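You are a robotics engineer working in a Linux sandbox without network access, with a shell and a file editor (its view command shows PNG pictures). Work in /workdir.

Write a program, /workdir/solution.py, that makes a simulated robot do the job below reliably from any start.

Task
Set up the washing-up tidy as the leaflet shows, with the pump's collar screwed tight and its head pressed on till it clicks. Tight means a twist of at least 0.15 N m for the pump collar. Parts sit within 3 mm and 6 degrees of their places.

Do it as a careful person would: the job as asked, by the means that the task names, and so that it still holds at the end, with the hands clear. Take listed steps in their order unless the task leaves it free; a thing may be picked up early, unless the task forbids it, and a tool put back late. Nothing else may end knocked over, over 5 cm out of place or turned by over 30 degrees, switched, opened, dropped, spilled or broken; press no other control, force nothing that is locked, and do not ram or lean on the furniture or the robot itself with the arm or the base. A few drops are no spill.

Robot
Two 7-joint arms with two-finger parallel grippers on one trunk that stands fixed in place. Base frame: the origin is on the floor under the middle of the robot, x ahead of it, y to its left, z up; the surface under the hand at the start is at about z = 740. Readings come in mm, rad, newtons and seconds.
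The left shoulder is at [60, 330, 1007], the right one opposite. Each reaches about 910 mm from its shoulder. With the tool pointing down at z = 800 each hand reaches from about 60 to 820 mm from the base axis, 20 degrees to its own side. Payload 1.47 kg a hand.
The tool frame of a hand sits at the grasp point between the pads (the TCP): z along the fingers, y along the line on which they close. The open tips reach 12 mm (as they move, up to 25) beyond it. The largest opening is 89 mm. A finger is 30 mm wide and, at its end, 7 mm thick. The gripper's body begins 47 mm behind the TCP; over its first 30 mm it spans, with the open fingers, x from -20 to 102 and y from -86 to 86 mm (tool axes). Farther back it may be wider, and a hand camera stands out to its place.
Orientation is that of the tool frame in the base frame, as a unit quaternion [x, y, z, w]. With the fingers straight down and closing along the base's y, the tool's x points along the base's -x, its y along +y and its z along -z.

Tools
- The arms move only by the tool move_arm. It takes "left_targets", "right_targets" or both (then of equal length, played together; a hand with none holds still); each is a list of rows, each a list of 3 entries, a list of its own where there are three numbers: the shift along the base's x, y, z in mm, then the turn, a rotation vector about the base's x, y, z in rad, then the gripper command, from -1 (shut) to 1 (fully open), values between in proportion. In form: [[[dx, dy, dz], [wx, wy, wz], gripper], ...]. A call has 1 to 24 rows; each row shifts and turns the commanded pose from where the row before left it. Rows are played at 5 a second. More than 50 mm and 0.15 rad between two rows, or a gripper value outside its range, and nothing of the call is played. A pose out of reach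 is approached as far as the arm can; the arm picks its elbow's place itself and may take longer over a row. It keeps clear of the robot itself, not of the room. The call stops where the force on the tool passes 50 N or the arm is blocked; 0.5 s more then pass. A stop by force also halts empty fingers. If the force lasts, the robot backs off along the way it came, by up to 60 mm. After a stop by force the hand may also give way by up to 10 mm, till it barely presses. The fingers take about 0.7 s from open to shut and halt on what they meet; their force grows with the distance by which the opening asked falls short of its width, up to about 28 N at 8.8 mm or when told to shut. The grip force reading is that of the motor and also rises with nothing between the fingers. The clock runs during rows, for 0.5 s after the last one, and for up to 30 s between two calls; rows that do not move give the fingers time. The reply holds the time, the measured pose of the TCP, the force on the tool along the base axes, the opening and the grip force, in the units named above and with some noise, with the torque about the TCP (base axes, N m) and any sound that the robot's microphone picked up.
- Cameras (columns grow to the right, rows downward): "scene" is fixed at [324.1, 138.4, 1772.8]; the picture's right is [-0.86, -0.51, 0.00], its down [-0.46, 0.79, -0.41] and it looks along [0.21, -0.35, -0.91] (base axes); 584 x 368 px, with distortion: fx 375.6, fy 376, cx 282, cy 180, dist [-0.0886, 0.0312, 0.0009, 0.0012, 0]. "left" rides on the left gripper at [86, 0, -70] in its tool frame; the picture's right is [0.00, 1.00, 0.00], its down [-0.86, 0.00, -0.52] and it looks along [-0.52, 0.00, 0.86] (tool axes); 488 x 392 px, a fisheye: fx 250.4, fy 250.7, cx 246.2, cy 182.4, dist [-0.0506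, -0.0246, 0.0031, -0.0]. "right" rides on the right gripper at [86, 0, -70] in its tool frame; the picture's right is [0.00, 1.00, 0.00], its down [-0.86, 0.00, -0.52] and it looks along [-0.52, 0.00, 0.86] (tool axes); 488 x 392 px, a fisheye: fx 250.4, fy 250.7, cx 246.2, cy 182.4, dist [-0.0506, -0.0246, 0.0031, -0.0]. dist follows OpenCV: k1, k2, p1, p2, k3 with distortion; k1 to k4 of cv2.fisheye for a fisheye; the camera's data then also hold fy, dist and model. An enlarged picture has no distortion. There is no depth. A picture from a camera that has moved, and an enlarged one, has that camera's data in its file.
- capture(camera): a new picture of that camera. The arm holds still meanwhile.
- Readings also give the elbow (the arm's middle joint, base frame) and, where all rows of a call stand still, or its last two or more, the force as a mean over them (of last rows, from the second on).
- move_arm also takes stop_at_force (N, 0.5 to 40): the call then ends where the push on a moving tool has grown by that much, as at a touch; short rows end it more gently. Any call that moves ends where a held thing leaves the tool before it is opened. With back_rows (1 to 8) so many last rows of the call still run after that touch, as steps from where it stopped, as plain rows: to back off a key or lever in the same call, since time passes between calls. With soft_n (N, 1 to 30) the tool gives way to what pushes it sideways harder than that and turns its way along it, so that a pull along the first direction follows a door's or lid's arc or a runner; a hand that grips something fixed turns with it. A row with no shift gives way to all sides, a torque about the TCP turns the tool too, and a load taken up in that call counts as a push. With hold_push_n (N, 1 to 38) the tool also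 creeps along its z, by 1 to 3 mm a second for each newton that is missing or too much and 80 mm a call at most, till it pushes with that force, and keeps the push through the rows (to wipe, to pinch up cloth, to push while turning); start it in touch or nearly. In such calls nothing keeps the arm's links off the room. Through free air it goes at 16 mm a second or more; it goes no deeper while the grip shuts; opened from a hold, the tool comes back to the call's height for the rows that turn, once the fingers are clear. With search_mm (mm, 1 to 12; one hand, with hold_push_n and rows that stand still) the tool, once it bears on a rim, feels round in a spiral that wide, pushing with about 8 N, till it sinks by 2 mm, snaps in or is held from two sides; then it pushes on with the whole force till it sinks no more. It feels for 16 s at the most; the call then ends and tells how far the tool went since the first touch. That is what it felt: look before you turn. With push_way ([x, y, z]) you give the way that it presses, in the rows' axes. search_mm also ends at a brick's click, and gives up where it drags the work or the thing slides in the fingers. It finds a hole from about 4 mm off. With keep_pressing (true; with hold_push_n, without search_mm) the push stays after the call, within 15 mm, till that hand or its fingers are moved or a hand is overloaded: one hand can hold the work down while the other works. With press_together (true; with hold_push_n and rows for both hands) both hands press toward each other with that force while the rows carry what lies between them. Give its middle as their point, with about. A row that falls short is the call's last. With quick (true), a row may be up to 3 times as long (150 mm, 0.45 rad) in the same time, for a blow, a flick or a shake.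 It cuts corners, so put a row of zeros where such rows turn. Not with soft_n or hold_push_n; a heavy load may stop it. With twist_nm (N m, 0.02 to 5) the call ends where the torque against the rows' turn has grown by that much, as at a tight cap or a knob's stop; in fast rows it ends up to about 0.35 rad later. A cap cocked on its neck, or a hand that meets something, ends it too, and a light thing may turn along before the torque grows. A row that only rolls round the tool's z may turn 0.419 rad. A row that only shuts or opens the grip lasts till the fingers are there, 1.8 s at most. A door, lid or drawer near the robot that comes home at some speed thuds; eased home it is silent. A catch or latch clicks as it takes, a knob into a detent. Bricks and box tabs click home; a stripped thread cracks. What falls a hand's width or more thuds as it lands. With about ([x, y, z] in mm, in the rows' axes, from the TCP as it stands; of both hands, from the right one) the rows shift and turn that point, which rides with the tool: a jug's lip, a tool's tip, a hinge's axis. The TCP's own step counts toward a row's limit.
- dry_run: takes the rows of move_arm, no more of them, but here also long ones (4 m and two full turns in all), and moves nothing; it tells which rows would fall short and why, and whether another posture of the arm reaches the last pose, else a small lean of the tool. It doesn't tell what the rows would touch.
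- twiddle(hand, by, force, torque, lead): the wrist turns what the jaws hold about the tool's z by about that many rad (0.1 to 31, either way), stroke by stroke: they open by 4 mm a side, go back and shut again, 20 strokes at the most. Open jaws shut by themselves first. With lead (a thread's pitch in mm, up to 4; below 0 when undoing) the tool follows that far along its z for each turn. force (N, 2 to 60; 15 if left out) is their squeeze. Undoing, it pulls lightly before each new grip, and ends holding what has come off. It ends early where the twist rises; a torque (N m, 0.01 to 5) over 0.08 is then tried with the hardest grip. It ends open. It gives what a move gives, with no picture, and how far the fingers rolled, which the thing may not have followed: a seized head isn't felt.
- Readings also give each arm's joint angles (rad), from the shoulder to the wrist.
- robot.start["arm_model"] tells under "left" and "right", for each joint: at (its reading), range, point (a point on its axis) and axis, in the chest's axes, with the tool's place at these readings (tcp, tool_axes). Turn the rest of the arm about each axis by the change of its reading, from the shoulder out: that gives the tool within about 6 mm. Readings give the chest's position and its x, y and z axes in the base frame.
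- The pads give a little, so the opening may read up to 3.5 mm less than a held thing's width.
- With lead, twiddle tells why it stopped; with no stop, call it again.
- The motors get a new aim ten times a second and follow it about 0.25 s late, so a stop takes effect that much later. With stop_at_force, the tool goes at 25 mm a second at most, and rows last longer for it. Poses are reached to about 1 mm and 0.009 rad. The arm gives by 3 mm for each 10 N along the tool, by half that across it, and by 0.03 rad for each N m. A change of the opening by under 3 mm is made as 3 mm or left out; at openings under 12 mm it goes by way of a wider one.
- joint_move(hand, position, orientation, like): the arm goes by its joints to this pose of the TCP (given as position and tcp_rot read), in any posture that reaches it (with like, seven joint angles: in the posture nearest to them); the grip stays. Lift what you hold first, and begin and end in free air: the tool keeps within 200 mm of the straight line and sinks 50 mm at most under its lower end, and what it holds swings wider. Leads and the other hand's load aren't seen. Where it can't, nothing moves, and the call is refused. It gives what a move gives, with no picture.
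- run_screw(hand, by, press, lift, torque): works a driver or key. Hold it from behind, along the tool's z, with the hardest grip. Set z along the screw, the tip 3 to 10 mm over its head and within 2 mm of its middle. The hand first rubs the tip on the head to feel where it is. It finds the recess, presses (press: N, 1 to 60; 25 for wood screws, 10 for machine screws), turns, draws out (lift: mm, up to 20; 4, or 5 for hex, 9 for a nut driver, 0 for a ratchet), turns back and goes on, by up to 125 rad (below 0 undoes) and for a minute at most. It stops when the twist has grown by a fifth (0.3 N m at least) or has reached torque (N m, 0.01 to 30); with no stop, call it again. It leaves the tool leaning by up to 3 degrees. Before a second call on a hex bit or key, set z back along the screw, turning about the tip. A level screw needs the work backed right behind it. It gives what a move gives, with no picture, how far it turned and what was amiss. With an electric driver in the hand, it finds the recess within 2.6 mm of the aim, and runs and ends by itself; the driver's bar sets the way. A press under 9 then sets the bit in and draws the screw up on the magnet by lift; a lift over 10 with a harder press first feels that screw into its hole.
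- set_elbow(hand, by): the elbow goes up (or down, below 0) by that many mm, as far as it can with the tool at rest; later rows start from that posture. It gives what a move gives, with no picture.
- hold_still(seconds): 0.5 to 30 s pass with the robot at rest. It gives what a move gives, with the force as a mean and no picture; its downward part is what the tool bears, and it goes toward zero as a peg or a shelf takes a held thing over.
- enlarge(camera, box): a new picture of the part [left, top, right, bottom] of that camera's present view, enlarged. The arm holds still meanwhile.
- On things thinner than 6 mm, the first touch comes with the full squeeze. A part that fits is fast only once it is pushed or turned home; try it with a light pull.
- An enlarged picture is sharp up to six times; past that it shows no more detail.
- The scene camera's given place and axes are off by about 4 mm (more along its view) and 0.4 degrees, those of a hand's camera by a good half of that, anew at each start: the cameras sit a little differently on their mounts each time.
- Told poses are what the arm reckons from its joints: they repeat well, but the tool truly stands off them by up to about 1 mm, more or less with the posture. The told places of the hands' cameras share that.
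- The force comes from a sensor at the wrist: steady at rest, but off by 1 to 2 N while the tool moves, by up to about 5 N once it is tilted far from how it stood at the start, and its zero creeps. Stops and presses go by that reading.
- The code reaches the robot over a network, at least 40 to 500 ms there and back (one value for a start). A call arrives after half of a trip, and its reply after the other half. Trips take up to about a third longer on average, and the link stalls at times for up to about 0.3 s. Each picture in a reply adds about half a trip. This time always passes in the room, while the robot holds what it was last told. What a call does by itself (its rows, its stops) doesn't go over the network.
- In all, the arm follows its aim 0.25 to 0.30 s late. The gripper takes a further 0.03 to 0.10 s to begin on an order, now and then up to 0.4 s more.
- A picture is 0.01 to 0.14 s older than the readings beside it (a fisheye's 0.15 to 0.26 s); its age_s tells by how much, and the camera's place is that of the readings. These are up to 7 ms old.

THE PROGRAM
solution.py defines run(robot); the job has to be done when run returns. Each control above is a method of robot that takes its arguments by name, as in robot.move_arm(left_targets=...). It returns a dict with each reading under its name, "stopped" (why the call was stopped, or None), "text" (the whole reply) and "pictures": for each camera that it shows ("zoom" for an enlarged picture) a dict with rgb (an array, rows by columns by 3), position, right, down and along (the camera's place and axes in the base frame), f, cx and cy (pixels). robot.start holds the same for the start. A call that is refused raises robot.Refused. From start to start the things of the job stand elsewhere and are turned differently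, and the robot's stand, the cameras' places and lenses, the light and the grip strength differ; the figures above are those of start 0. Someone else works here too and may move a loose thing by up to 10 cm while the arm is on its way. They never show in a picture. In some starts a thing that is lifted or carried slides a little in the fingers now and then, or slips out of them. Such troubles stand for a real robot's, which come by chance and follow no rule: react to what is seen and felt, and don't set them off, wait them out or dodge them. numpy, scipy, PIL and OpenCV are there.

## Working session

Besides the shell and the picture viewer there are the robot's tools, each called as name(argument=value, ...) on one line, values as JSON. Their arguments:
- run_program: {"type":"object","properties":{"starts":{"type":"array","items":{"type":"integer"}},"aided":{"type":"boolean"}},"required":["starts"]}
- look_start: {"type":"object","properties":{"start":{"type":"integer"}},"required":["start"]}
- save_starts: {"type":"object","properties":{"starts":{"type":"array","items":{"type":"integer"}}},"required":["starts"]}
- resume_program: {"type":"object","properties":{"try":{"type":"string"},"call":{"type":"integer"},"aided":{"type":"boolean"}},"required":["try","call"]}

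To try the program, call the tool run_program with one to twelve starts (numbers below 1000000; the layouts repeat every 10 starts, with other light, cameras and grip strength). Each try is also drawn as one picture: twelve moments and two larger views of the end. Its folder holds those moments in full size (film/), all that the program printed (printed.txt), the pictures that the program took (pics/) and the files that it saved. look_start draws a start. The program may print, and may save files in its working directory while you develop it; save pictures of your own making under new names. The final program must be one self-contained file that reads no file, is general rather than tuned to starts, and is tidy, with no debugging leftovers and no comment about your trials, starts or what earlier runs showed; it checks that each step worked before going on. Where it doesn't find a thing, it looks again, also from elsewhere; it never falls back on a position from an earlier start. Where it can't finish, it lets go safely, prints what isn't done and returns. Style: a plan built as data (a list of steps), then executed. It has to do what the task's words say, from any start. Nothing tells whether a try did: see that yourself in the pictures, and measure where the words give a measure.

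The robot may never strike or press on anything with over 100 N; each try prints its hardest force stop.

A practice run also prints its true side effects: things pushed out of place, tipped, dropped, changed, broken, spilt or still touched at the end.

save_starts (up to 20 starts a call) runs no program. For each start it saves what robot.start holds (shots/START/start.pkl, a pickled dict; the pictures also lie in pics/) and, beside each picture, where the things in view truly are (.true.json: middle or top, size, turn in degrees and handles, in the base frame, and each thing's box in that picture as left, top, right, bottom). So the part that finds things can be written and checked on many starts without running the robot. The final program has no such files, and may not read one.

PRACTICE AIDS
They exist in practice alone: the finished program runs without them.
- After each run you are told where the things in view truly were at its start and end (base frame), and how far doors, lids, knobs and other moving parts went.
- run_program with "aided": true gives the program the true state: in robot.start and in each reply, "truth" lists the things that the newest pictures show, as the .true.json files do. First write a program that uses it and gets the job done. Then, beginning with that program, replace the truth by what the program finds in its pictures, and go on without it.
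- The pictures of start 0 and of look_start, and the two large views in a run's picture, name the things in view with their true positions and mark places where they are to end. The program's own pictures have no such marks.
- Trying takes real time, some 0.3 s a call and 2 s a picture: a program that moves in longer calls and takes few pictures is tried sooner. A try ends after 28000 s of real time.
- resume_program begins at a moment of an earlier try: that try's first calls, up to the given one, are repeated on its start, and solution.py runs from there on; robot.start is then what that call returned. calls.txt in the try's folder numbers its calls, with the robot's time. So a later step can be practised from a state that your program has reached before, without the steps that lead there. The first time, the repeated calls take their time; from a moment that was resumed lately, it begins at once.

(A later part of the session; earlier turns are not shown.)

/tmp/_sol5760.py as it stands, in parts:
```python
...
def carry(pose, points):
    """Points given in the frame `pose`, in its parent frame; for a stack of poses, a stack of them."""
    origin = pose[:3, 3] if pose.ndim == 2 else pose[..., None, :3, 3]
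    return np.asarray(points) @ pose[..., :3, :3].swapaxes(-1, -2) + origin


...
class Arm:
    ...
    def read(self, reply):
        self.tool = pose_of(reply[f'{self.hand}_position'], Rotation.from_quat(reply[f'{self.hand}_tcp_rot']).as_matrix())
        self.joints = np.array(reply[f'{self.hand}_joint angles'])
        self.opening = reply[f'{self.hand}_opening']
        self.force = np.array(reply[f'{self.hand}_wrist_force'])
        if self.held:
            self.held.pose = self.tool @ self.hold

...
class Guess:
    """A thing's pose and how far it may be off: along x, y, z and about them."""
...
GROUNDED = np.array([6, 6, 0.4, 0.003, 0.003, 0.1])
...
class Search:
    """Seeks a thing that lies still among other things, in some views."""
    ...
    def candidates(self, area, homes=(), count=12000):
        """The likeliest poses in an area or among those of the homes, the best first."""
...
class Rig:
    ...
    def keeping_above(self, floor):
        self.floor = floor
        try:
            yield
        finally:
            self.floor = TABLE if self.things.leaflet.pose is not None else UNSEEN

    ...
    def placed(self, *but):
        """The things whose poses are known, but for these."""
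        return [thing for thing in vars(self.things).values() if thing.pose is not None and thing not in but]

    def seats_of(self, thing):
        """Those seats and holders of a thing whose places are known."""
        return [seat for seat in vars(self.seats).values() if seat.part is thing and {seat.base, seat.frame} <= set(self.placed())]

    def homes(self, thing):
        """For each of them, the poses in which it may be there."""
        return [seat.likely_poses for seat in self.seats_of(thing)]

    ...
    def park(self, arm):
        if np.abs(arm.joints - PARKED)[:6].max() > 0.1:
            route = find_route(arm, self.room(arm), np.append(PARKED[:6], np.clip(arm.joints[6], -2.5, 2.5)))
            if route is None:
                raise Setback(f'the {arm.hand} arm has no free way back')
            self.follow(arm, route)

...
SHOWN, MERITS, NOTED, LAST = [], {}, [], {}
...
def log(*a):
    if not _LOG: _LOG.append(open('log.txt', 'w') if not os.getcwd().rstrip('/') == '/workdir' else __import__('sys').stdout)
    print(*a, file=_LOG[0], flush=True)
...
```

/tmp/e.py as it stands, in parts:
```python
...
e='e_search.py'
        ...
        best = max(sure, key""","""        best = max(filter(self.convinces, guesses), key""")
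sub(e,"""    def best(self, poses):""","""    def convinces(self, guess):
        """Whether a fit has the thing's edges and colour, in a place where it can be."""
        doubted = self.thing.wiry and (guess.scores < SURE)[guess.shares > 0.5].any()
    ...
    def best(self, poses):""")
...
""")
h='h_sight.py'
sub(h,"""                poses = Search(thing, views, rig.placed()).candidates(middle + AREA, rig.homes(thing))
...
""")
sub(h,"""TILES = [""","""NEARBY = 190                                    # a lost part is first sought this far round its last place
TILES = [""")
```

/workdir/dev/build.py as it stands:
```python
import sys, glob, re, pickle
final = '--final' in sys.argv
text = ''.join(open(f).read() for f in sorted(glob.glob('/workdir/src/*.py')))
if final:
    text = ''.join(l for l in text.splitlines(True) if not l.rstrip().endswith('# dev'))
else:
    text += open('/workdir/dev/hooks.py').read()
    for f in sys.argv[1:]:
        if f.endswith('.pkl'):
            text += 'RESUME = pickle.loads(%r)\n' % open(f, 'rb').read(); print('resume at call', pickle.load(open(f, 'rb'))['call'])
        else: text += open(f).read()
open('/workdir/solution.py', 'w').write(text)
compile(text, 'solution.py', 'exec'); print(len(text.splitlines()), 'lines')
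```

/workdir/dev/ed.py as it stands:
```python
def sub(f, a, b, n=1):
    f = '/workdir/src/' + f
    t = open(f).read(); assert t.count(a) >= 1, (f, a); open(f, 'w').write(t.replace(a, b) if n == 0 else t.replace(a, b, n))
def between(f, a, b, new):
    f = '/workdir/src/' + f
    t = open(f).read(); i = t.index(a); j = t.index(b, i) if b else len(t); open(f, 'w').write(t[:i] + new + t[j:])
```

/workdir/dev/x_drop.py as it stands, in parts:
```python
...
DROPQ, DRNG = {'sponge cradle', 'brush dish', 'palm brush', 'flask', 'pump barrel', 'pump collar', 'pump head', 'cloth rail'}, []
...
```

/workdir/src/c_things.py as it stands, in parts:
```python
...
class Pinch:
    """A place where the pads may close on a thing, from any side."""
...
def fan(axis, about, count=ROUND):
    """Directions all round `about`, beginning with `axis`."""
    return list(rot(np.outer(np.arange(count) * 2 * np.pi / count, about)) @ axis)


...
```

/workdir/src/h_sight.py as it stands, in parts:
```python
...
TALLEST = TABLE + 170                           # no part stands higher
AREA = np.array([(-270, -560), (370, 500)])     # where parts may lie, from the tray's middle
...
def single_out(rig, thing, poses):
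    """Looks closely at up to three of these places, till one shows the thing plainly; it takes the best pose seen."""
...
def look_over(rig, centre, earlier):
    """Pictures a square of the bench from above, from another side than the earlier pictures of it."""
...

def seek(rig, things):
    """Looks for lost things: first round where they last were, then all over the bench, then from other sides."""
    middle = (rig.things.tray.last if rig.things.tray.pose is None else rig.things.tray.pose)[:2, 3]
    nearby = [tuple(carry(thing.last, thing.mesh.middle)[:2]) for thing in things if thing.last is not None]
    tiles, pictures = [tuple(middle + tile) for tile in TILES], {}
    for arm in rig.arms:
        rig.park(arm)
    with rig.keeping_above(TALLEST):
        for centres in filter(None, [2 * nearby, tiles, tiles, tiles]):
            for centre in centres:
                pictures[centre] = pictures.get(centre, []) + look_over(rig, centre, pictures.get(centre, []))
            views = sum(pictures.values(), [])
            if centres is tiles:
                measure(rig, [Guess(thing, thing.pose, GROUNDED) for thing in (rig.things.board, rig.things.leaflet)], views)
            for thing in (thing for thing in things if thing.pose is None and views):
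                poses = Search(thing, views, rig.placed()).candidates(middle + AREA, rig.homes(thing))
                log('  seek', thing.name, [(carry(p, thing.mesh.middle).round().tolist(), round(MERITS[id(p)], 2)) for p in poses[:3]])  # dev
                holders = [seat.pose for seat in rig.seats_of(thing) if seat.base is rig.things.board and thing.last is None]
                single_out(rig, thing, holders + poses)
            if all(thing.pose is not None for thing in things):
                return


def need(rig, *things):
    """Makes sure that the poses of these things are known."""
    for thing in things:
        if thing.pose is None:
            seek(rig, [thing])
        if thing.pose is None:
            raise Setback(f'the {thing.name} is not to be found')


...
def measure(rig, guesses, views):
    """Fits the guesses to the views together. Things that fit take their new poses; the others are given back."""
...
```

```bash
cd /workdir; python3 - <<'E'
t=open('/tmp/e.py').read()
t=t.replace('''sub(e,"""    def best(self, poses):""","""    def convinces(self, guess):
        """Whether a fit has the thing's edges and colour, in a place where it can be."""''','''sub(e,"""    def best(self, poses):""","""    def convinces(self, guess):
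        \\"\\"\\"Whether a fit has the thing's edges and colour, in a place where it can be.\\"\\"\\"''')
t=t[:t.index("h='h_sight.py'")]
exec(t)
h='h_sight.py'
sub(h,"TILES = [","NEARBY = 190                                    # a lost part is first sought this far round its last place\nTILES = [")
between(h,"def seek(rig, things):","def need(",'''def whereabouts(thing, middle, reach):
    """The corners of the area in which a thing may lie: clear of the walls, and within reach of its last place."""
    area = middle + AREA + thing.mesh.radius * np.array([(0, 1), (-1, 0)])
    return area if thing.last is None else np.clip(carry(thing.last, thing.mesh.middle)[:2] + [[-reach], [reach]], *area)


def seek(rig, things):
    """Looks for lost things: first round where they last were, then all over the bench, then from other sides."""
    middle = (rig.things.tray.last if rig.things.tray.pose is None else rig.things.tray.pose)[:2, 3]
    nearby = [tuple(carry(thing.last, thing.mesh.middle)[:2]) for thing in things if thing.last is not None]
    tiles, pictures = [tuple(middle + tile) for tile in TILES], {}
    for arm in rig.arms:
        rig.park(arm)
    with rig.keeping_above(TALLEST):
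        for centres, reach in [(2 * nearby, NEARBY)] + 3 * [(tiles, np.inf)]:
            for centre in centres:
                pictures[centre] = pictures.get(centre, []) + look_over(rig, centre, pictures.get(centre, []))
            views = sum(pictures.values(), [])
            if centres is tiles:
                measure(rig, [Guess(thing, thing.pose, GROUNDED) for thing in (rig.things.board, rig.things.leaflet)], views)
            for thing in (thing for thing in things if thing.pose is None and views):
                poses = Search(thing, views, rig.placed()).candidates(whereabouts(thing, middle, reach), rig.homes(thing))
                log('  seek', thing.name, [(carry(p, thing.mesh.middle).round().tolist(), round(float(MERITS[id(p)]), 2)) for p in poses[:3]])  # dev
                holders = [seat.pose for seat in rig.seats_of(thing) if seat.base is rig.things.board and thing.last is None]
                single_out(rig, thing, holders + poses)
            if all(thing.pose is not None for thing in things):
                return


''')
E
python3 dev/build.py; export OMP_NUM_THREADS=1 OPENBLAS_NUM_THREADS=1; (python3 dev/t_seq.py 0 1 2 3 4 5 6 7 8 9 2>&1 | grep -v without | cut -c1-200) & V=1 python3 dev/t_cover.py 0 24 head | cut -c1-220; wait
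```

```text
2153 lines
   ok   head 0 at [145 139   9] up [-0.2 -1.   0. ] w22/f2.5 c17 t2>2 up0 | w22/f2.0 c8 t68>22
   ok   head 1 at [70 -2 29] up [1. 0. 0.] w7/f5.0 c19 t0>0 up0 | w22/f2.0 c8 t67>23
   ok   head 2 at [95 98 11] up [ 0.  0. -1.] w22/f2.0 c24 t23>68 up0 | w22/f2.0 c8 t67>23
   ok   head 3 at [153  89  28] up [1. 0. 0.] w24/f0.7 c19 t17>17 up0 | w22/f2.0 c8 t67>23
   ok   head 4 at [90 68  9] up [-0.2 -1.   0. ] drag[71. 71.] t18 | w22/f2.0 c18 t15>15 up0 | w22/f2.0 c9 t68>22
   ok   head 5 at [203  88   1] up [0. 0. 1.] w7/f8.0 c18 t33>33 up1 | w24/f0.0 c0 t0>0
   ok   head 6 at [89 45 11] up [0. 0. 1.] w24/f0.0 c1 t0>0
   ok   head 7 at [ 85 118  29] up [1. 0. 0.] w22/f2.5 c17 t0>0 up0 | w22/f2.0 c8 t67>23
   ok   head 8 at [89 66 11] up [0. 0. 1.] w24/f0.0 c1 t8>8
   ok   head 9 at [ 89 136  11] up [0. 0. 1.] w24/f0.0 c0 t0>0
   ok   head 10 at [191  87   1] up [0. 0. 1.] w7/f5.0 c14 t15>15 up1 | w24/f0.0 c0 t0>0
   ok   head 11 at [-60 137  29] up [1. 0. 0.] w22/f2.0 c16 t0>0 up0 | w22/f2.0 c8 t67>23
   ok   head 12 at [ 76 133  11] up [ 0.  0. -1.] w22/f2.0 c103 t0>0 up-1 | w22/f2.0 c22 t23>68 up0 | w22/f2.0 c9 t68>22
   ok   head 13 at [239  68   1] up [ 0.  0. -1.] w22/f2.0 c24 t22>68 up0 | w22/f2.0 c8 t68>22
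   ok   head 14 at [130  93   9] up [-0.2  1.   0. ] w22/f2.0 c17 t15>15 up0 | w22/f2.0 c8 t68>22
   ok   head 15 at [224  48  19] up [1. 0. 0.] w7/f5.0 c19 t60>30 up1 | w24/f0.0 c0 t0>0
   ok   head 16 at [114  49   9] up [-0.2 -1.   0. ] w22/f2.0 c18 t8>8 up0 | w22/f2.0 c9 t68>22
   ok   head 17 at [109 128  11] up [0. 0. 1.] w24/f0.0 c0 t0>0
   ok   head 18 at [78 11 29] up [1. 0. 0.] w24/f0.7 c18 t15>15 up0 | w22/f2.0 c8 t67>23
   ok   head 19 at [106 115   9] up [-0.2 -1.   0. ] w22/f2.0 c17 t2>3 up0 | w22/f2.0 c9 t68>22
   ok   head 20 at [108 118   9] up [-0.2  1.   0. ] w22/f2.5 c18 t5>5 up0 | w22/f2.0 c9 t68>22
   ok   head 21 at [87 27 29] up [1. 0. 0.] w7/f5.0 c20 t15>15 up0 | w22/f2.0 c8 t67>23
   ok   head 22 at [125  98  11] up [0. 0. 1.] w24/f0.7 c3 t15>15
   ok   head 23 at [ 76 105  29] up [1. 0. 0.] w22/f2.5 c18 t8>8 up0 | w22/f2.0 c8 t67>23
head 24 of 24 133s
== layout 0
  brush right cost 11.4 w 34 flaw 1.0 seat | tilt 25 az 11 cam 2 -> tilt 90 az 105 cam 105 at [ 548. -172.  764.] up [0. 0. 1.] 4s
  collar right cost 3.8 w 36 flaw 0.7 seat | tilt 15 az 2 cam 2 -> tilt 15 az 15 cam 15 at [561.  -8. 867.] up [0. 0. 1.] 0s
  head left cost 3.3 w 24 flaw 0.7 seat | tilt 0 az 0 cam 126 -> tilt 0 az 0 cam 60 at [561.  -8. 903.] up [0. 0. 1.] 2s
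== layout 1
  head left cost 18.3 w 7 flaw 8.0 set down | tilt 33 az 26 cam -84 -> tilt 33 az 163 cam 53 at [528. 252. 754.] up [0. 0. 1.] 4s
== layout 2
  brush right cost 8.2 w 34 flaw 1.0 seat | tilt 25 az -2 cam 8 -> tilt 75 az 120 cam 120 at [ 548. -172.  764.] up [0. 0. 1.] 0s
  flask left cost 4.5 w 52 flaw 0.0 seat | tilt 45 az -67 cam -71 -> tilt 45 az -90 cam 90 at [561.  -8. 759.] up [0. 0. 1.] 0s
  head left cost 6.1 w 24 flaw 0.7 seat | tilt 23 az -60 cam 120 -> tilt 23 az -60 cam 120 at [561.  -8. 903.] up [0. 0. 1.] 2s
== layout 3
  head left cost 3.7 w 24 flaw 0.7 seat | tilt 23 az -23 cam -23 -> tilt 22 az 60 cam 60 at [561.  42. 903.] up [0. 0. 1.] 2s
== layout 4
  dish left cost 10.4 w 9 flaw 1.5 set down | tilt 22 az -53 cam 127 -> tilt 22 az 165 cam -15 at [496. 200. 754.] up [0. 0. 1.] 3s
== layout 5
  head left cost 12.8 w 24 flaw 0.7 seat | tilt 45 az -37 cam -37 -> tilt 45 az -120 cam -120 at [611.  -8. 903.] up [0. 0. 1.] 4s
== layout 6
  head left cost 9.0 w 24 flaw 0.7 seat | tilt 38 az -75 cam 105 -> tilt 38 az 75 cam -105 at [561. 142. 903.] up [0. 0. 1.] 2s
== layout 7
  flask left cost 4.5 w 52 flaw 0.0 seat | tilt 45 az -58 cam -60 -> tilt 45 az -90 cam 90 at [561.  42. 759.] up [0. 0. 1.] 0s
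  collar left cost 3.0 w 36 flaw 0.7 seat | tilt 23 az -47 cam -47 -> tilt 23 az -15 cam -15 at [561.  42. 867.] up [0. 0. 1.] 0s
== layout 8
  brush right cost 12.5 w 42 flaw 0.0 set down | tilt 16 az 41 cam 8 -> tilt 68 az -45 cam -45 at [496.  90. 754.] up [0. 0. 1.] 5s
  head right cost 13.8 w 7 flaw 5.0 set down | tilt 15 az 19 cam -71 -> tilt 15 az 180 cam 90 at [516. 107. 754.] up [0. 0. 1.] 4s
== layout 9
  flask left cost 4.0 w 52 flaw 0.0 seat | tilt 45 az -104 cam -106 -> tilt 45 az -90 cam 90 at [561.  92. 759.] up [0. 0. 1.] 0s
  head left cost 6.2 w 24 flaw 0.7 seat | tilt 23 az -60 cam 120 -> tilt 23 az -60 cam 120 at [561.  92. 903.] up [0. 0. 1.] 2s
```

```bash
cd /workdir; python3 - <<'E'
exec(open('/workdir/dev/ed.py').read())
sub('c_things.py',"""Pinch((29, 0, 15.7), fan(Y, X), 6.6, 10, 5), Pinch((28, 0, 15.7), fan(Y, X), 6.6, 4, 8)]),""",
"""*(Pinch((29, 0, 15.7), fan(Y, X, 16), 6.6, depth, flaw) for depth, flaw in ((10, 5), (7, 6), (4, 8)))]),""")
E
export OMP_NUM_THREADS=1 OPENBLAS_NUM_THREADS=1; (python3 dev/t_seq.py 1 8 2>&1 | grep -v without | cut -c1-200) & V=1 python3 dev/t_cover.py 0 12 rail | cut -c1-220; wait
cat > dev/x_hr.py <<'E'

DROPQ &= {'pump head', 'cloth rail'}
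E
python3 dev/build.py dev/x_drop.py dev/x_hr.py
```

```text
   ok   rail 0 at [142 -47   3] up [0. 1. 0.] w6/f4.0 c49 t0>0 up0 | w6/f0.0 c35 t15>90
   ok   rail 1 at [140  16   3] up [0. 1. 0.] drag[42. 42.] t18 | w6/f0.0 c28 t15>75
   ok   rail 2 at [140 -20   3] up [0. 1. 0.] w6/f4.0 c49 t0>0 up0 | w6/f0.0 c35 t15>90
   ok   rail 3 at [119 -69   3] up [0. 1. 0.] w6/f4.0 c50 t0>0 up0 | w6/f0.0 c14 t45>45
   ok   rail 4 at [144  29   3] up [0. 1. 0.] w6/f3.0 c41 t0>90
   ok   rail 5 at [124 -94   3] up [0. 1. 0.] w6/f3.0 c87 t0>0 up0 | w6/f4.0 c28 t22>68
   ok   rail 6 at [130 -28   3] up [0. 1. 0.] drag[  0. -60.] t18 | w6/f3.0 c41 t0>90
   ok   rail 7 at [137   9   3] up [0. 1. 0.] w6/f4.0 c17 t45>45
   ok   rail 8 at [119 -59   3] up [0. 1. 0.] w6/f3.0 c50 t0>0 up0 | w6/f0.0 c36 t22>90
   ok   rail 9 at [129  19   3] up [0. 1. 0.] w6/f4.0 c17 t45>45
   ok   rail 10 at [136 -50   3] up [0. 1. 0.] w6/f4.0 c49 t0>0 up0 | w6/f0.0 c35 t15>90
   ok   rail 11 at [119 -53   3] up [0. 1. 0.] w6/f3.0 c52 t0>0 up0 | w6/f0.0 c14 t45>45
rail 12 of 12 26s
== layout 1
  head right cost 15.3 w 7 flaw 6.0 set down | tilt 24 az 17 cam 91 -> tilt 24 az 154 cam -132 at [ 648. -208.  754.] up [0. 0. 1.] 4s
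== layout 8
  brush right cost 12.5 w 42 flaw 0.0 set down | tilt 16 az 41 cam 8 -> tilt 68 az -45 cam -45 at [496.  90. 754.] up [0. 0. 1.] 5s
  head right cost 14.8 w 7 flaw 6.0 set down | tilt 23 az 19 cam -71 -> tilt 23 az 90 cam -0 at [ 693. -350.  754.] up [0. 0. 1.] 4s
2175 lines
```

```bash
cd /workdir; sed -i 's/fan(Y, X, 16), 6.6/fan(Y, X), 6.6/' src/c_things.py; python3 dev/build.py dev/x_drop.py dev/x_hr.py
```

```text
2175 lines
```

run_program(starts=[31,32,34,38,39])

```text
start 31: the program ran to its end; ended at 755 s after 373 calls; force stops 0; side effects: none; picture: runs/021_start31/film.png
truly, at the start (base frame, mm): sponge cradle middle [492.0, -235.0, 771.0], turned 97.0 degrees; brush dish middle [616.0, -205.0, 763.0], turned -90.0 degrees; palm brush middle [698.0, -176.0, 786.0], turned -84.0 degrees; square flask middle [585.0, 205.0, 810.0], turned -5.0 degrees; pump barrel middle [651.0, 195.0, 823.0], turned -90.0 degrees; cloth rail middle [704.0, 0.0, 823.0], turned -90.0 degrees; pump collar middle [742.0, 175.0, 749.0], turned 40.0 degrees; pump head middle [672.0, 29.0, 761.0], turned 88.0 degrees; tidy tray middle [561.0, 10.0, 762.0], turned -90.0 degrees; tidy parts board middle [586.0, 10.0, 767.0], turned -90.0 degrees
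truly, at the end (base frame, mm): sponge cradle middle [548.0, 11.0, 780.0], turned -90.0 degrees; brush dish middle [549.0, -72.0, 772.0], turned 146.0 degrees; palm brush middle [550.0, -71.0, 800.0], turned 13.0 degrees; square flask middle [561.0, 92.0, 819.0], turned 2.0 degrees; pump barrel middle [561.0, 92.0, 843.0], turned 44.0 degrees; cloth rail middle [704.0, 0.0, 823.0], turned -90.0 degrees; pump collar middle [561.0, 92.0, 876.0], turned -61.0 degrees; pump head middle [682.0, 30.0, 761.0], turned 94.0 degrees
press the pump head on till it clicks: the pump head was let fall by the test
press the pump head on till it clicks: there is no way to move the pump head
press the pump head on till it clicks: there is no way to move the pump head
press the pump head on till it clicks: there is no way to move the pump head
press the pump head on till it clicks: there is no way to move the pump head
press the pump head on till it clicks: there is no way to move the pump head
Not done: press the pump head on till it clicks; point the spout at the cradle; stand the cloth rail in its holes; check that all still sits; check the spout; draw the hands back

start 32: the program ran to its end; ended at 1127 s after 575 calls; force stops 0; side effects: none; picture: runs/021_start32/film.png
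truly, at the start (base frame, mm): sponge cradle middle [466.0, -341.0, 771.0], turned -111.0 degrees; brush dish middle [601.0, -260.0, 763.0], turned 168.0 degrees; palm brush middle [768.0, -261.0, 779.0], turned -13.0 degrees; square flask middle [561.0, 264.0, 766.0], turned -159.0 degrees; pump barrel middle [651.0, 95.0, 823.0], turned -90.0 degrees; cloth rail middle [704.0, -100.0, 823.0], turned -90.0 degrees; pump collar middle [688.0, -201.0, 759.0], turned 108.0 degrees; pump head middle [666.0, -62.0, 761.0], turned -90.0 degrees; tidy tray middle [561.0, -90.0, 762.0], turned -90.0 degrees; tidy parts board middle [586.0, -90.0, 767.0], turned -90.0 degrees
truly, at the end (base frame, mm): sponge cradle middle [548.0, -90.0, 780.0], turned 90.0 degrees; brush dish middle [549.0, -171.0, 772.0], turned -168.0 degrees; palm brush middle [549.0, -172.0, 800.0], turned 109.0 degrees; square flask middle [561.0, -8.0, 819.0], turned 1.0 degrees; pump barrel middle [561.0, -9.0, 843.0], turned -149.0 degrees; cloth rail middle [598.0, -125.0, 828.0], turned 90.0 degrees; pump collar middle [561.0, -8.0, 876.0], turned -91.0 degrees; pump head middle [561.0, -26.0, 914.0], turned -90.0 degrees
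press the pump head on till it clicks: the pump head was let fall by the test
press the pump head on till it clicks: the fingers missed the pump head
stand the cloth rail in its holes: the cloth rail was let fall by the test
stand the cloth rail in its holes: the fingers missed the cloth rail
The washing-up tidy is set up.

start 34: the program ran to its end; ended at 952 s after 540 calls; force stops 0; side effects: none; picture: runs/021_start34/film.png
truly, at the start (base frame, mm): sponge cradle middle [538.0, -250.0, 771.0], turned -18.0 degrees; brush dish middle [773.0, 35.0, 753.0], turned 82.0 degrees; palm brush middle [645.0, -180.0, 786.0], turned -32.0 degrees; square flask middle [575.0, 270.0, 810.0], turned -65.0 degrees; pump barrel middle [651.0, 195.0, 823.0], turned -90.0 degrees; cloth rail middle [704.0, 0.0, 823.0], turned -90.0 degrees; pump collar middle [736.0, 138.0, 754.0], turned -104.0 degrees; pump head middle [657.0, 104.0, 761.0], turned -4.0 degrees; tidy tray middle [561.0, 10.0, 762.0], turned -90.0 degrees; tidy parts board middle [586.0, 10.0, 767.0], turned -90.0 degrees
truly, at the end (base frame, mm): sponge cradle middle [548.0, 10.0, 780.0], turned 90.0 degrees; brush dish middle [548.0, -71.0, 772.0], turned -32.0 degrees; palm brush middle [549.0, -71.0, 800.0], turned -101.0 degrees; square flask middle [561.0, 92.0, 819.0], turned -179.0 degrees; pump barrel middle [561.0, 92.0, 843.0], turned 106.0 degrees; cloth rail middle [598.0, -25.0, 828.0], turned -90.0 degrees; pump collar middle [561.0, 92.0, 876.0], turned 15.0 degrees; pump head middle [561.0, 74.0, 914.0], turned -91.0 degrees
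press the pump head on till it clicks: the pump head was let fall by the test
stand the cloth rail in its holes: the cloth rail was let fall by the test
stand the cloth rail in its holes: the cloth rail slipped out of the fingers
The washing-up tidy is set up.

start 38: the program ran to its end; ended at 1076 s after 600 calls; force stops 0; side effects: none; picture: runs/021_start38/film.png
truly, at the start (base frame, mm): sponge cradle middle [489.0, -425.0, 766.0], turned -47.0 degrees; brush dish middle [718.0, -357.0, 763.0], turned 129.0 degrees; palm brush middle [765.0, -246.0, 778.0], turned -94.0 degrees; square flask middle [576.0, 22.0, 810.0], turned -85.0 degrees; pump barrel middle [651.0, 45.0, 823.0], turned -90.0 degrees; cloth rail middle [704.0, -150.0, 823.0], turned -90.0 degrees; pump collar middle [746.0, 65.0, 749.0], turned -171.0 degrees; pump head middle [663.0, -200.0, 761.0], turned 109.0 degrees; red tape gun middle [390.0, 594.0, 769.0], turned 10.0 degrees; brown carton right wall middle [366.0, 815.0, 744.0], turned to 2.0 degrees (shut 90.0, open 0.0); brown carton right top flap middle [448.0, 815.0, 744.0], turned to -0.0 degrees (shut 90.0, open 0.0); tidy tray middle [561.0, -140.0, 762.0], turned -90.0 degrees; brown carton right bottom flap middle [283.0, 815.0, 744.0], turned to -0.0 degrees (shut 90.0, open 0.0); brown carton back wall middle [366.0, 845.0, 751.0], turned to 178.0 degrees (shut 90.0, open 0.0); brown carton back top flap middle [452.0, 845.0, 751.0], turned to 0.0 degrees (shut 90.0, open 0.0); brown carton back bottom flap middle [279.0, 845.0, 751.0], turned to 0.0 degrees (shut 90.0, open 0.0)
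truly, at the end (base frame, mm): sponge cradle middle [548.0, -140.0, 780.0], turned 91.0 degrees; brush dish middle [549.0, -222.0, 772.0], turned -56.0 degrees; palm brush middle [549.0, -221.0, 800.0], turned -40.0 degrees; square flask middle [561.0, -58.0, 819.0], turned -180.0 degrees; pump barrel middle [561.0, -59.0, 843.0], turned -176.0 degrees; cloth rail middle [598.0, -175.0, 828.0], turned 90.0 degrees; pump collar middle [561.0, -58.0, 876.0], turned -144.0 degrees; pump head middle [561.0, -76.0, 914.0], turned -90.0 degrees; tidy tray middle [561.0, -140.0, 762.0], turned -90.0 degrees; red tape gun middle [390.0, 594.0, 769.0], turned 10.0 degrees
truly, parts that move: brown carton right wall turns from 90 (shut) to 0 (open) degrees: 2 at the start, 2 to 2 on the way, 2 at the end; brown carton right top flap turns from 90 (shut) to 0 (open) degrees: -0 at the start, -0 to -0 on the way, -0 at the end; brown carton right bottom flap turns from 90 (shut) to 0 (open) degrees: -0 at the start, -0 to -0 on the way, -0 at the end; brown carton back wall turns from 90 (shut) to 0 (open) degrees: 178 at the start, 178 to 178 on the way, 178 at the end; brown carton back top flap turns from 90 (shut) to 0 (open) degrees: 0 at the start, 0 to 0 on the way, 0 at the end; brown carton back bottom flap turns from 90 (shut) to 0 (open) degrees: 0 at the start, 0 to 0 on the way, 0 at the end
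press the pump head on till it clicks: the pump head was let fall by the test
stand the cloth rail in its holes: the cloth rail was let fall by the test
stand the cloth rail in its holes: the cloth rail is not where it was
stand the cloth rail in its holes: the cloth rail is not where it was
stand the cloth rail in its holes: the fingers missed the cloth rail
The washing-up tidy is set up.

start 39: the program ran to its end; ended at 899 s after 458 calls; force stops 0; side effects: none; picture: runs/021_start39/film.png
truly, at the start (base frame, mm): sponge cradle middle [444.0, 2.0, 770.0], turned -113.0 degrees; brush dish middle [616.0, -205.0, 763.0], turned -90.0 degrees; palm brush middle [671.0, -140.0, 786.0], turned -90.0 degrees; square flask middle [629.0, 370.0, 766.0], turned 75.0 degrees; pump barrel middle [651.0, 195.0, 823.0], turned -90.0 degrees; cloth rail middle [704.0, 0.0, 823.0], turned -90.0 degrees; pump collar middle [709.0, 212.0, 759.0], turned -3.0 degrees; pump head middle [666.0, 37.0, 761.0], turned -90.0 degrees; tidy tray middle [561.0, 10.0, 762.0], turned -90.0 degrees; tidy parts board middle [586.0, 10.0, 767.0], turned -90.0 degrees
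truly, at the end (base frame, mm): sponge cradle middle [548.0, 11.0, 780.0], turned -90.0 degrees; brush dish middle [548.0, -72.0, 772.0], turned -120.0 degrees; palm brush middle [548.0, -72.0, 800.0], turned -96.0 degrees; square flask middle [561.0, 92.0, 819.0], turned 91.0 degrees; pump barrel middle [562.0, 92.0, 843.0], turned 2.0 degrees; cloth rail middle [704.0, 0.0, 823.0], turned -90.0 degrees; pump collar middle [561.0, 92.0, 876.0], turned -105.0 degrees; pump head middle [637.0, -224.0, 758.0], turned -175.0 degrees
set the sponge cradle into the middle pocket: the sponge cradle is not where it was
press the pump head on till it clicks: the left arm has no free way there
press the pump head on till it clicks: the pump head was let fall by the test
press the pump head on till it clicks: the fingers missed the pump head
press the pump head on till it clicks: the fingers missed the pump head
press the pump head on till it clicks: the fingers missed the pump head
press the pump head on till it clicks: the fingers missed the pump head
Not done: press the pump head on till it clicks; point the spout at the cradle; stand the cloth rail in its holes; check that all still sits; check the spout; draw the hands back
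```

```bash
cd /workdir; sed -n '/STEP 7/,$p' runs/021_start31/log.txt | cut -c1-230 | head -40; echo; sed -n '/STEP 7/,$p' runs/021_start39/log.txt | cut -c1-230 | head -70
```

```text
STEP 7 press the pump head on till it clicks call 286 t 577.5 cpu 112
  move pump head left cost 17.8 w 7 flaw 8.0 set down | tilt 33 az 26 cam -85 -> tilt 33 az 163 cam 53 at [528. 253. 754.] up [0. 0. 1.]
   [54] pump head mid [670.8  29.2 760.8] tilt 0.0 yaw 87.9 score 0.75 [0.76 0.76] share [1. 1.] moved 0.6 {t0 s0.73 g203 c0.70 | t0 s0.73 g203 c0.70 | t90 s0.26 g14 c0.43 | t180 s0.40 g78 c0.69 | t86 s0.36 g42 c0.47}
   gripped 6.9 of 6.6 off [-0.5  0.   0.4] force [ 0.5 -0.7  0.6]
   [55] pump head mid [668.9  28.7 787.2] tilt 0.8 yaw 86.6 score 0.74 [0.79 0.73] share [0.64 0.79] moved 2.1 
  move pump head left cost 7.6 w 7 flaw 8.0 set down | tilt 33 az 26 cam -85 -> tilt 33 az 165 cam 53 at [528. 253. 754.] up [0. 0. 1.]
   DROP pump head from [651.  21. 812.]
>>> press the pump head on till it clicks: the pump head was let fall by the test
  seek pump head [([680.0, 29.0, 761.0], 0.44), ([685.0, 28.0, 759.0], 0.34), ([680.0, 29.0, 763.0], 0.31)]
   [56] pump head mid [680.6  30.  760.9] tilt 179.9 yaw 94.1 score 0.74 [0.74 0.76] share [0.91 1.  ] moved -1.0 {t180 s0.73 g203 c0.61 | t180 s0.73 g203 c0.61 | t0 s0.42 g78 c0.53 | t90 s0.38 g49 c0.48 | t90 s0.37 g48 c0.48}
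>>> press the pump head on till it clicks: there is no way to move the pump head
  seek pump head [([681.0, 30.0, 762.0], 0.4), ([682.0, 26.0, 759.0], 0.27), ([524.0, 222.0, 761.0], 0.26)]
   [57] pump head mid [680.6  30.2 761. ] tilt 179.9 yaw 94.1 score 0.72 [0.72 0.74] share [0.91 1.  ] moved -1.0 {t180 s0.72 g196 c0.60 | t180 s0.72 g196 c0.60 | t0 s0.42 g71 c0.52 | t0 s0.47 g96 c0.51 | t0 s0.41 g75 c0.51}
>>> press the pump head on till it clicks: there is no way to move the pump head
  seek pump head [([680.0, 29.0, 760.0], 0.45), ([679.0, 30.0, 762.0], 0.3), ([502.0, 188.0, 759.0], 0.29)]
   [58] pump head mid [680.7  30.2 760.9] tilt 179.9 yaw 94.1 score 0.73 [0.73 0.75] share [0.9 1. ] moved -1.0 {t180 s0.72 g199 c0.61 | t180 s0.72 g199 c0.61 | t180 s0.72 g199 c0.61 | t0 s0.40 g71 c0.51 | t90 s0.38 g56 c0.48}
>>> press the pump head on till it clicks: there is no way to move the pump head
  seek pump head [([679.0, 30.0, 761.0], 0.4), ([678.0, 28.0, 761.0], 0.3), ([681.0, 29.0, 763.0], 0.26)]
   [59] pump head mid [680.5  30.2 760.9] tilt 179.9 yaw 94.1 score 0.72 [0.73 0.74] share [0.93 1.  ] moved -1.0 {t180 s0.72 g199 c0.62 | t180 s0.72 g199 c0.62 | t0 s0.41 g75 c0.53 | t158 s0.40 g71 c0.65}
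>>> press the pump head on till it clicks: there is no way to move the pump head
  seek pump head [([680.0, 29.0, 760.0], 0.38), ([505.0, 188.0, 774.0], 0.32), ([679.0, 28.0, 760.0], 0.31)]
   [60] pump head mid [680.9  30.3 760.9] tilt 179.9 yaw 94.1 score 0.73 [0.73 0.75] share [0.89 1.  ] moved -1.0 {t180 s0.73 g198 c0.60 | t180 s0.73 g198 c0.60 | t0 s0.41 g76 c0.51}
>>> press the pump head on till it clicks: there is no way to move the pump head
>>> Not done: press the pump head on till it clicks; point the spout at the cradle; stand the cloth rail in its holes; check that all still sits; check the spout; draw the hands back
END call 373 t 754.5 cpu 165

STEP 7 press the pump head on till it clicks call 314 t 606.9 cpu 124
  move pump head left cost 8.3 w 24 flaw 0.7 seat | tilt 30 az 60 cam -120 -> tilt 30 az 60 cam -120 at [560.  91. 903.] up [0. 0. 1.]
>>> press the pump head on till it clicks: the left arm has no free way there
  move pump head left cost 8.3 w 24 flaw 0.7 seat | tilt 30 az 60 cam -120 -> tilt 30 az 60 cam -120 at [560.  91. 903.] up [0. 0. 1.]
   [58] pump head mid [666.   37.7 761.6] tilt 0.0 yaw -89.8 score 0.81 [0.85 0.8 ] share [1. 1.] moved 0.6 {t0 s0.81 g220 c0.61 | t0 s0.81 g220 c0.61 | t0 s0.81 g220 c0.61 | t0 s0.63 g127 c0.56 | t0 s0.81 g220 c0.60}
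   gripped 23.6 of 23.5 off [-0.1 -0.4  0.3] force [0.7 0.6 0.3]
   [59] pump head mid [664.6  36.9 787.9] tilt 0.5 yaw -93.5 score 0.74 [0.7 0.8] share [0.58 0.88] moved 2.6 
  move pump head left cost 3.8 w 24 flaw 0.7 seat | tilt 30 az 61 cam -120 -> tilt 30 az 63 cam -116 at [560.  91. 903.] up [0. 0. 1.]
   DROP pump head from [632.   6. 812.]
>>> press the pump head on till it clicks: the pump head was let fall by the test
  seek pump head [([656.0, 11.0, 761.0], 0.4), ([657.0, 26.0, 778.0], 0.26), ([655.0, 26.0, 780.0], 0.26)]
   [60] pump head mid [656.3  10.1 759.9] tilt 87.8 yaw -97.8 score 0.79 [0.82 0.78] share [1. 1.] moved -1.0 {t88 s0.79 g215 c0.78 | t88 s0.79 g216 c0.78 | t88 s0.65 g120 c0.69 | t90 s0.42 g74 c0.58 | t88 s0.66 g119 c0.64}
  move pump head right cost 18.2 w 22 flaw 2.0 set down | tilt 11 az 70 cam 172 -> tilt 12 az -0 cam 90 at [ 653. -210.  767.] up [-0. -1.  0.]
   [61] pump head mid [656.4  11.4 759.6] tilt 87.6 yaw -97.8 score 0.79 [0.84 0.75] share [1.   0.86] moved 1.3 {t88 s0.78 g190 c0.67 | t88 s0.78 g189 c0.67 | t90 s0.49 g85 c0.64 | t93 s0.44 g78 c0.59 | t90 s0.45 g84 c0.63}
   gripped 22.8 of 22.0 off [ 0.3  0.  -0. ] force [ 0.4 -0.2  0.6]
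   [62] pump head mid [656.2  11.5 785.3] tilt 88.3 yaw -97.6 score 0.73 [0.83 0.65] share [0.76 0.66] moved 0.5 
  move pump head right cost 14.7 w 22 flaw 2.0 set down | tilt 10 az 69 cam 172 -> tilt 12 az -3 cam 90 at [ 653. -210.  767.] up [-0. -1.  0.]
   bears at [ 0.3  0.1 -2.6  0.1  0.3  0. ] force [-0.4  0.1  0.8]
  move pump head right cost 8.4 w 22 flaw 2.0 seat | tilt 68 az 91 cam 83 -> tilt 22 az -15 cam 165 at [560.  91. 903.] up [0. 0. 1.]
   [63] pump head mid [ 636.3 -220.9  758.8] tilt 88.5 yaw -179.8 score 0.78 [0.79 0.79] share [1.   0.85] moved 1.6 {t88 s0.77 g204 c0.74 | t88 s0.77 g205 c0.74 | t90 s0.51 g105 c0.57 | t0 s0.30 g30 c0.63 | t0 s0.33 g57 c0.61}
   ! call 382 t 757 move_arm 5 stopped in row 9 (right hand): the force on the tool changed by as much as was asked; the commanded pose now lies on the row's line, as far along as t  
   gripped 33.6 of 22.0 off [-1.1 -3.9  2.3] force [ 1.5 -0.7 -1. ]
>>> press the pump head on till it clicks: the fingers missed the pump head
  seek pump head [([638.0, -221.0, 760.0], 0.55), ([656.0, -221.0, 778.0], 0.37), ([639.0, -223.0, 761.0], 0.34)]
   [64] pump head mid [ 636.8 -221.4  759.5] tilt 88.1 yaw -179.6 score 0.82 [0.79 0.86] share [1. 1.] moved -1.0 {t88 s0.81 g237 c0.78 | t88 s0.81 g236 c0.78 | t90 s0.38 g57 c0.70 | t90 s0.49 g95 c0.69 | t18 s0.38 g67 c0.76}
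  move pump head right cost 8.3 w 22 flaw 2.0 seat | tilt 66 az 92 cam 79 -> tilt 22 az -15 cam 165 at [560.  91. 903.] up [0. 0. 1.]
   [65] pump head mid [ 636.9 -221.2  759.6] tilt 88.2 yaw -179.7 score 0.77 [0.77 0.8 ] share [1.   0.82] moved 0.2 {t88 s0.77 g211 c0.72 | t88 s0.77 g212 c0.72 | t127 s0.35 g57 c0.85 | t12 s0.48 g101 c0.70 | t12 s0.48 g100 c0.70
   ! call 406 t 803 move_arm 5 stopped in row 8 (right hand): the force on the tool changed by as much as was asked; the commanded pose now lies on the row's line, as far along as t  
   gripped 33.6 of 22.0 off [  0.5 -11.    4.4] force [ 1.3 -0.7 -1. ]
>>> press the pump head on till it clicks: the fingers missed the pump head
  seek pump head [([637.0, -223.0, 759.0], 0.55), ([656.0, -222.0, 779.0], 0.38), ([645.0, -222.0, 777.0], 0.38)]
   [66] pump head mid [ 637.1 -222.6  759.4] tilt 88.3 yaw -178.7 score 0.82 [0.8  0.86] share [1. 1.] moved -1.0 {t88 s0.81 g236 c0.75 | t88 s0.81 g236 c0.75 | t86 s0.46 g87 c0.77 | t93 s0.42 g81 c0.69 | t13 s0.45 g93 c0.69}
  move pump head right cost 8.4 w 22 flaw 2.0 seat | tilt 66 az 93 cam 80 -> tilt 22 az -15 cam 165 at [560.  91. 903.] up [0. 0. 1.]
   [67] pump head mid [ 637.2 -222.6  759.3] tilt 88.3 yaw -178.9 score 0.77 [0.78 0.8 ] share [1.   0.82] moved 0.2 {t88 s0.77 g210 c0.68 | t88 s0.77 g210 c0.68 | t90 s0.49 g101 c0.60 | t90 s0.37 g58 c0.66 | t90 s0.48 g99 c0.59}
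   ! call 429 t 845 move_arm 5 stopped in row 9 (right hand): the force on the tool changed by as much as was asked; the commanded pose now lies on the row's line, as far along as t  
   gripped 33.6 of 22.0 off [ 0.9 -7.   3.1] force [ 1.5 -0.8  0. ]
>>> press the pump head on till it clicks: the fingers missed the pump head
  seek pump head [([637.0, -222.0, 759.0], 0.52), ([657.0, -222.0, 778.0], 0.35), ([647.0, -221.0, 777.0], 0.35)]
   [68] pump head mid [ 637.  -222.5  759.6] tilt 88.2 yaw -175.4 score 0.80 [0.79 0.84] share [1. 1.] moved -1.0 {t88 s0.80 g244 c0.81 | t88 s0.81 g248 c0.81 | t90 s0.37 g58 c0.80 | t90 s0.51 g100 c0.64 | t88 s0.56 g121 c0.73}
  move pump head right cost 8.2 w 22 flaw 2.0 seat | tilt 66 az 96 cam 84 -> tilt 22 az -15 cam 165 at [560.  91. 903.] up [0. 0. 1.]
   [69] pump head mid [ 637.2 -222.5  759.6] tilt 88.3 yaw -175.5 score 0.76 [0.76 0.78] share [1.   0.84] moved 0.2 {t88 s0.76 g206 c0.74 | t88 s0.76 g206 c0.74 | t90 s0.49 g100 c0.64 | t18 s0.46 g87 c0.68 | t90 s0.47 g96 c0.62}
   ! call 452 t 887 move_arm 5 stopped in row 9 (right hand): the force on the tool changed by as much as was asked; the commanded pose now lies on the row's line, as far along as t  
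   gripped 33.6 of 22.0 off [ 0.3 -4.6  1.9] force [ 1.5 -0.7 -1. ]
>>> press the pump head on till it clicks: the fingers missed the pump head
>>> Not done: press the pump head on till it clicks; point the spout at the cradle; stand the cloth rail in its holes; check that all still sits; check the spout; draw the hands back
END call 458 t 899.3 cpu 192
```

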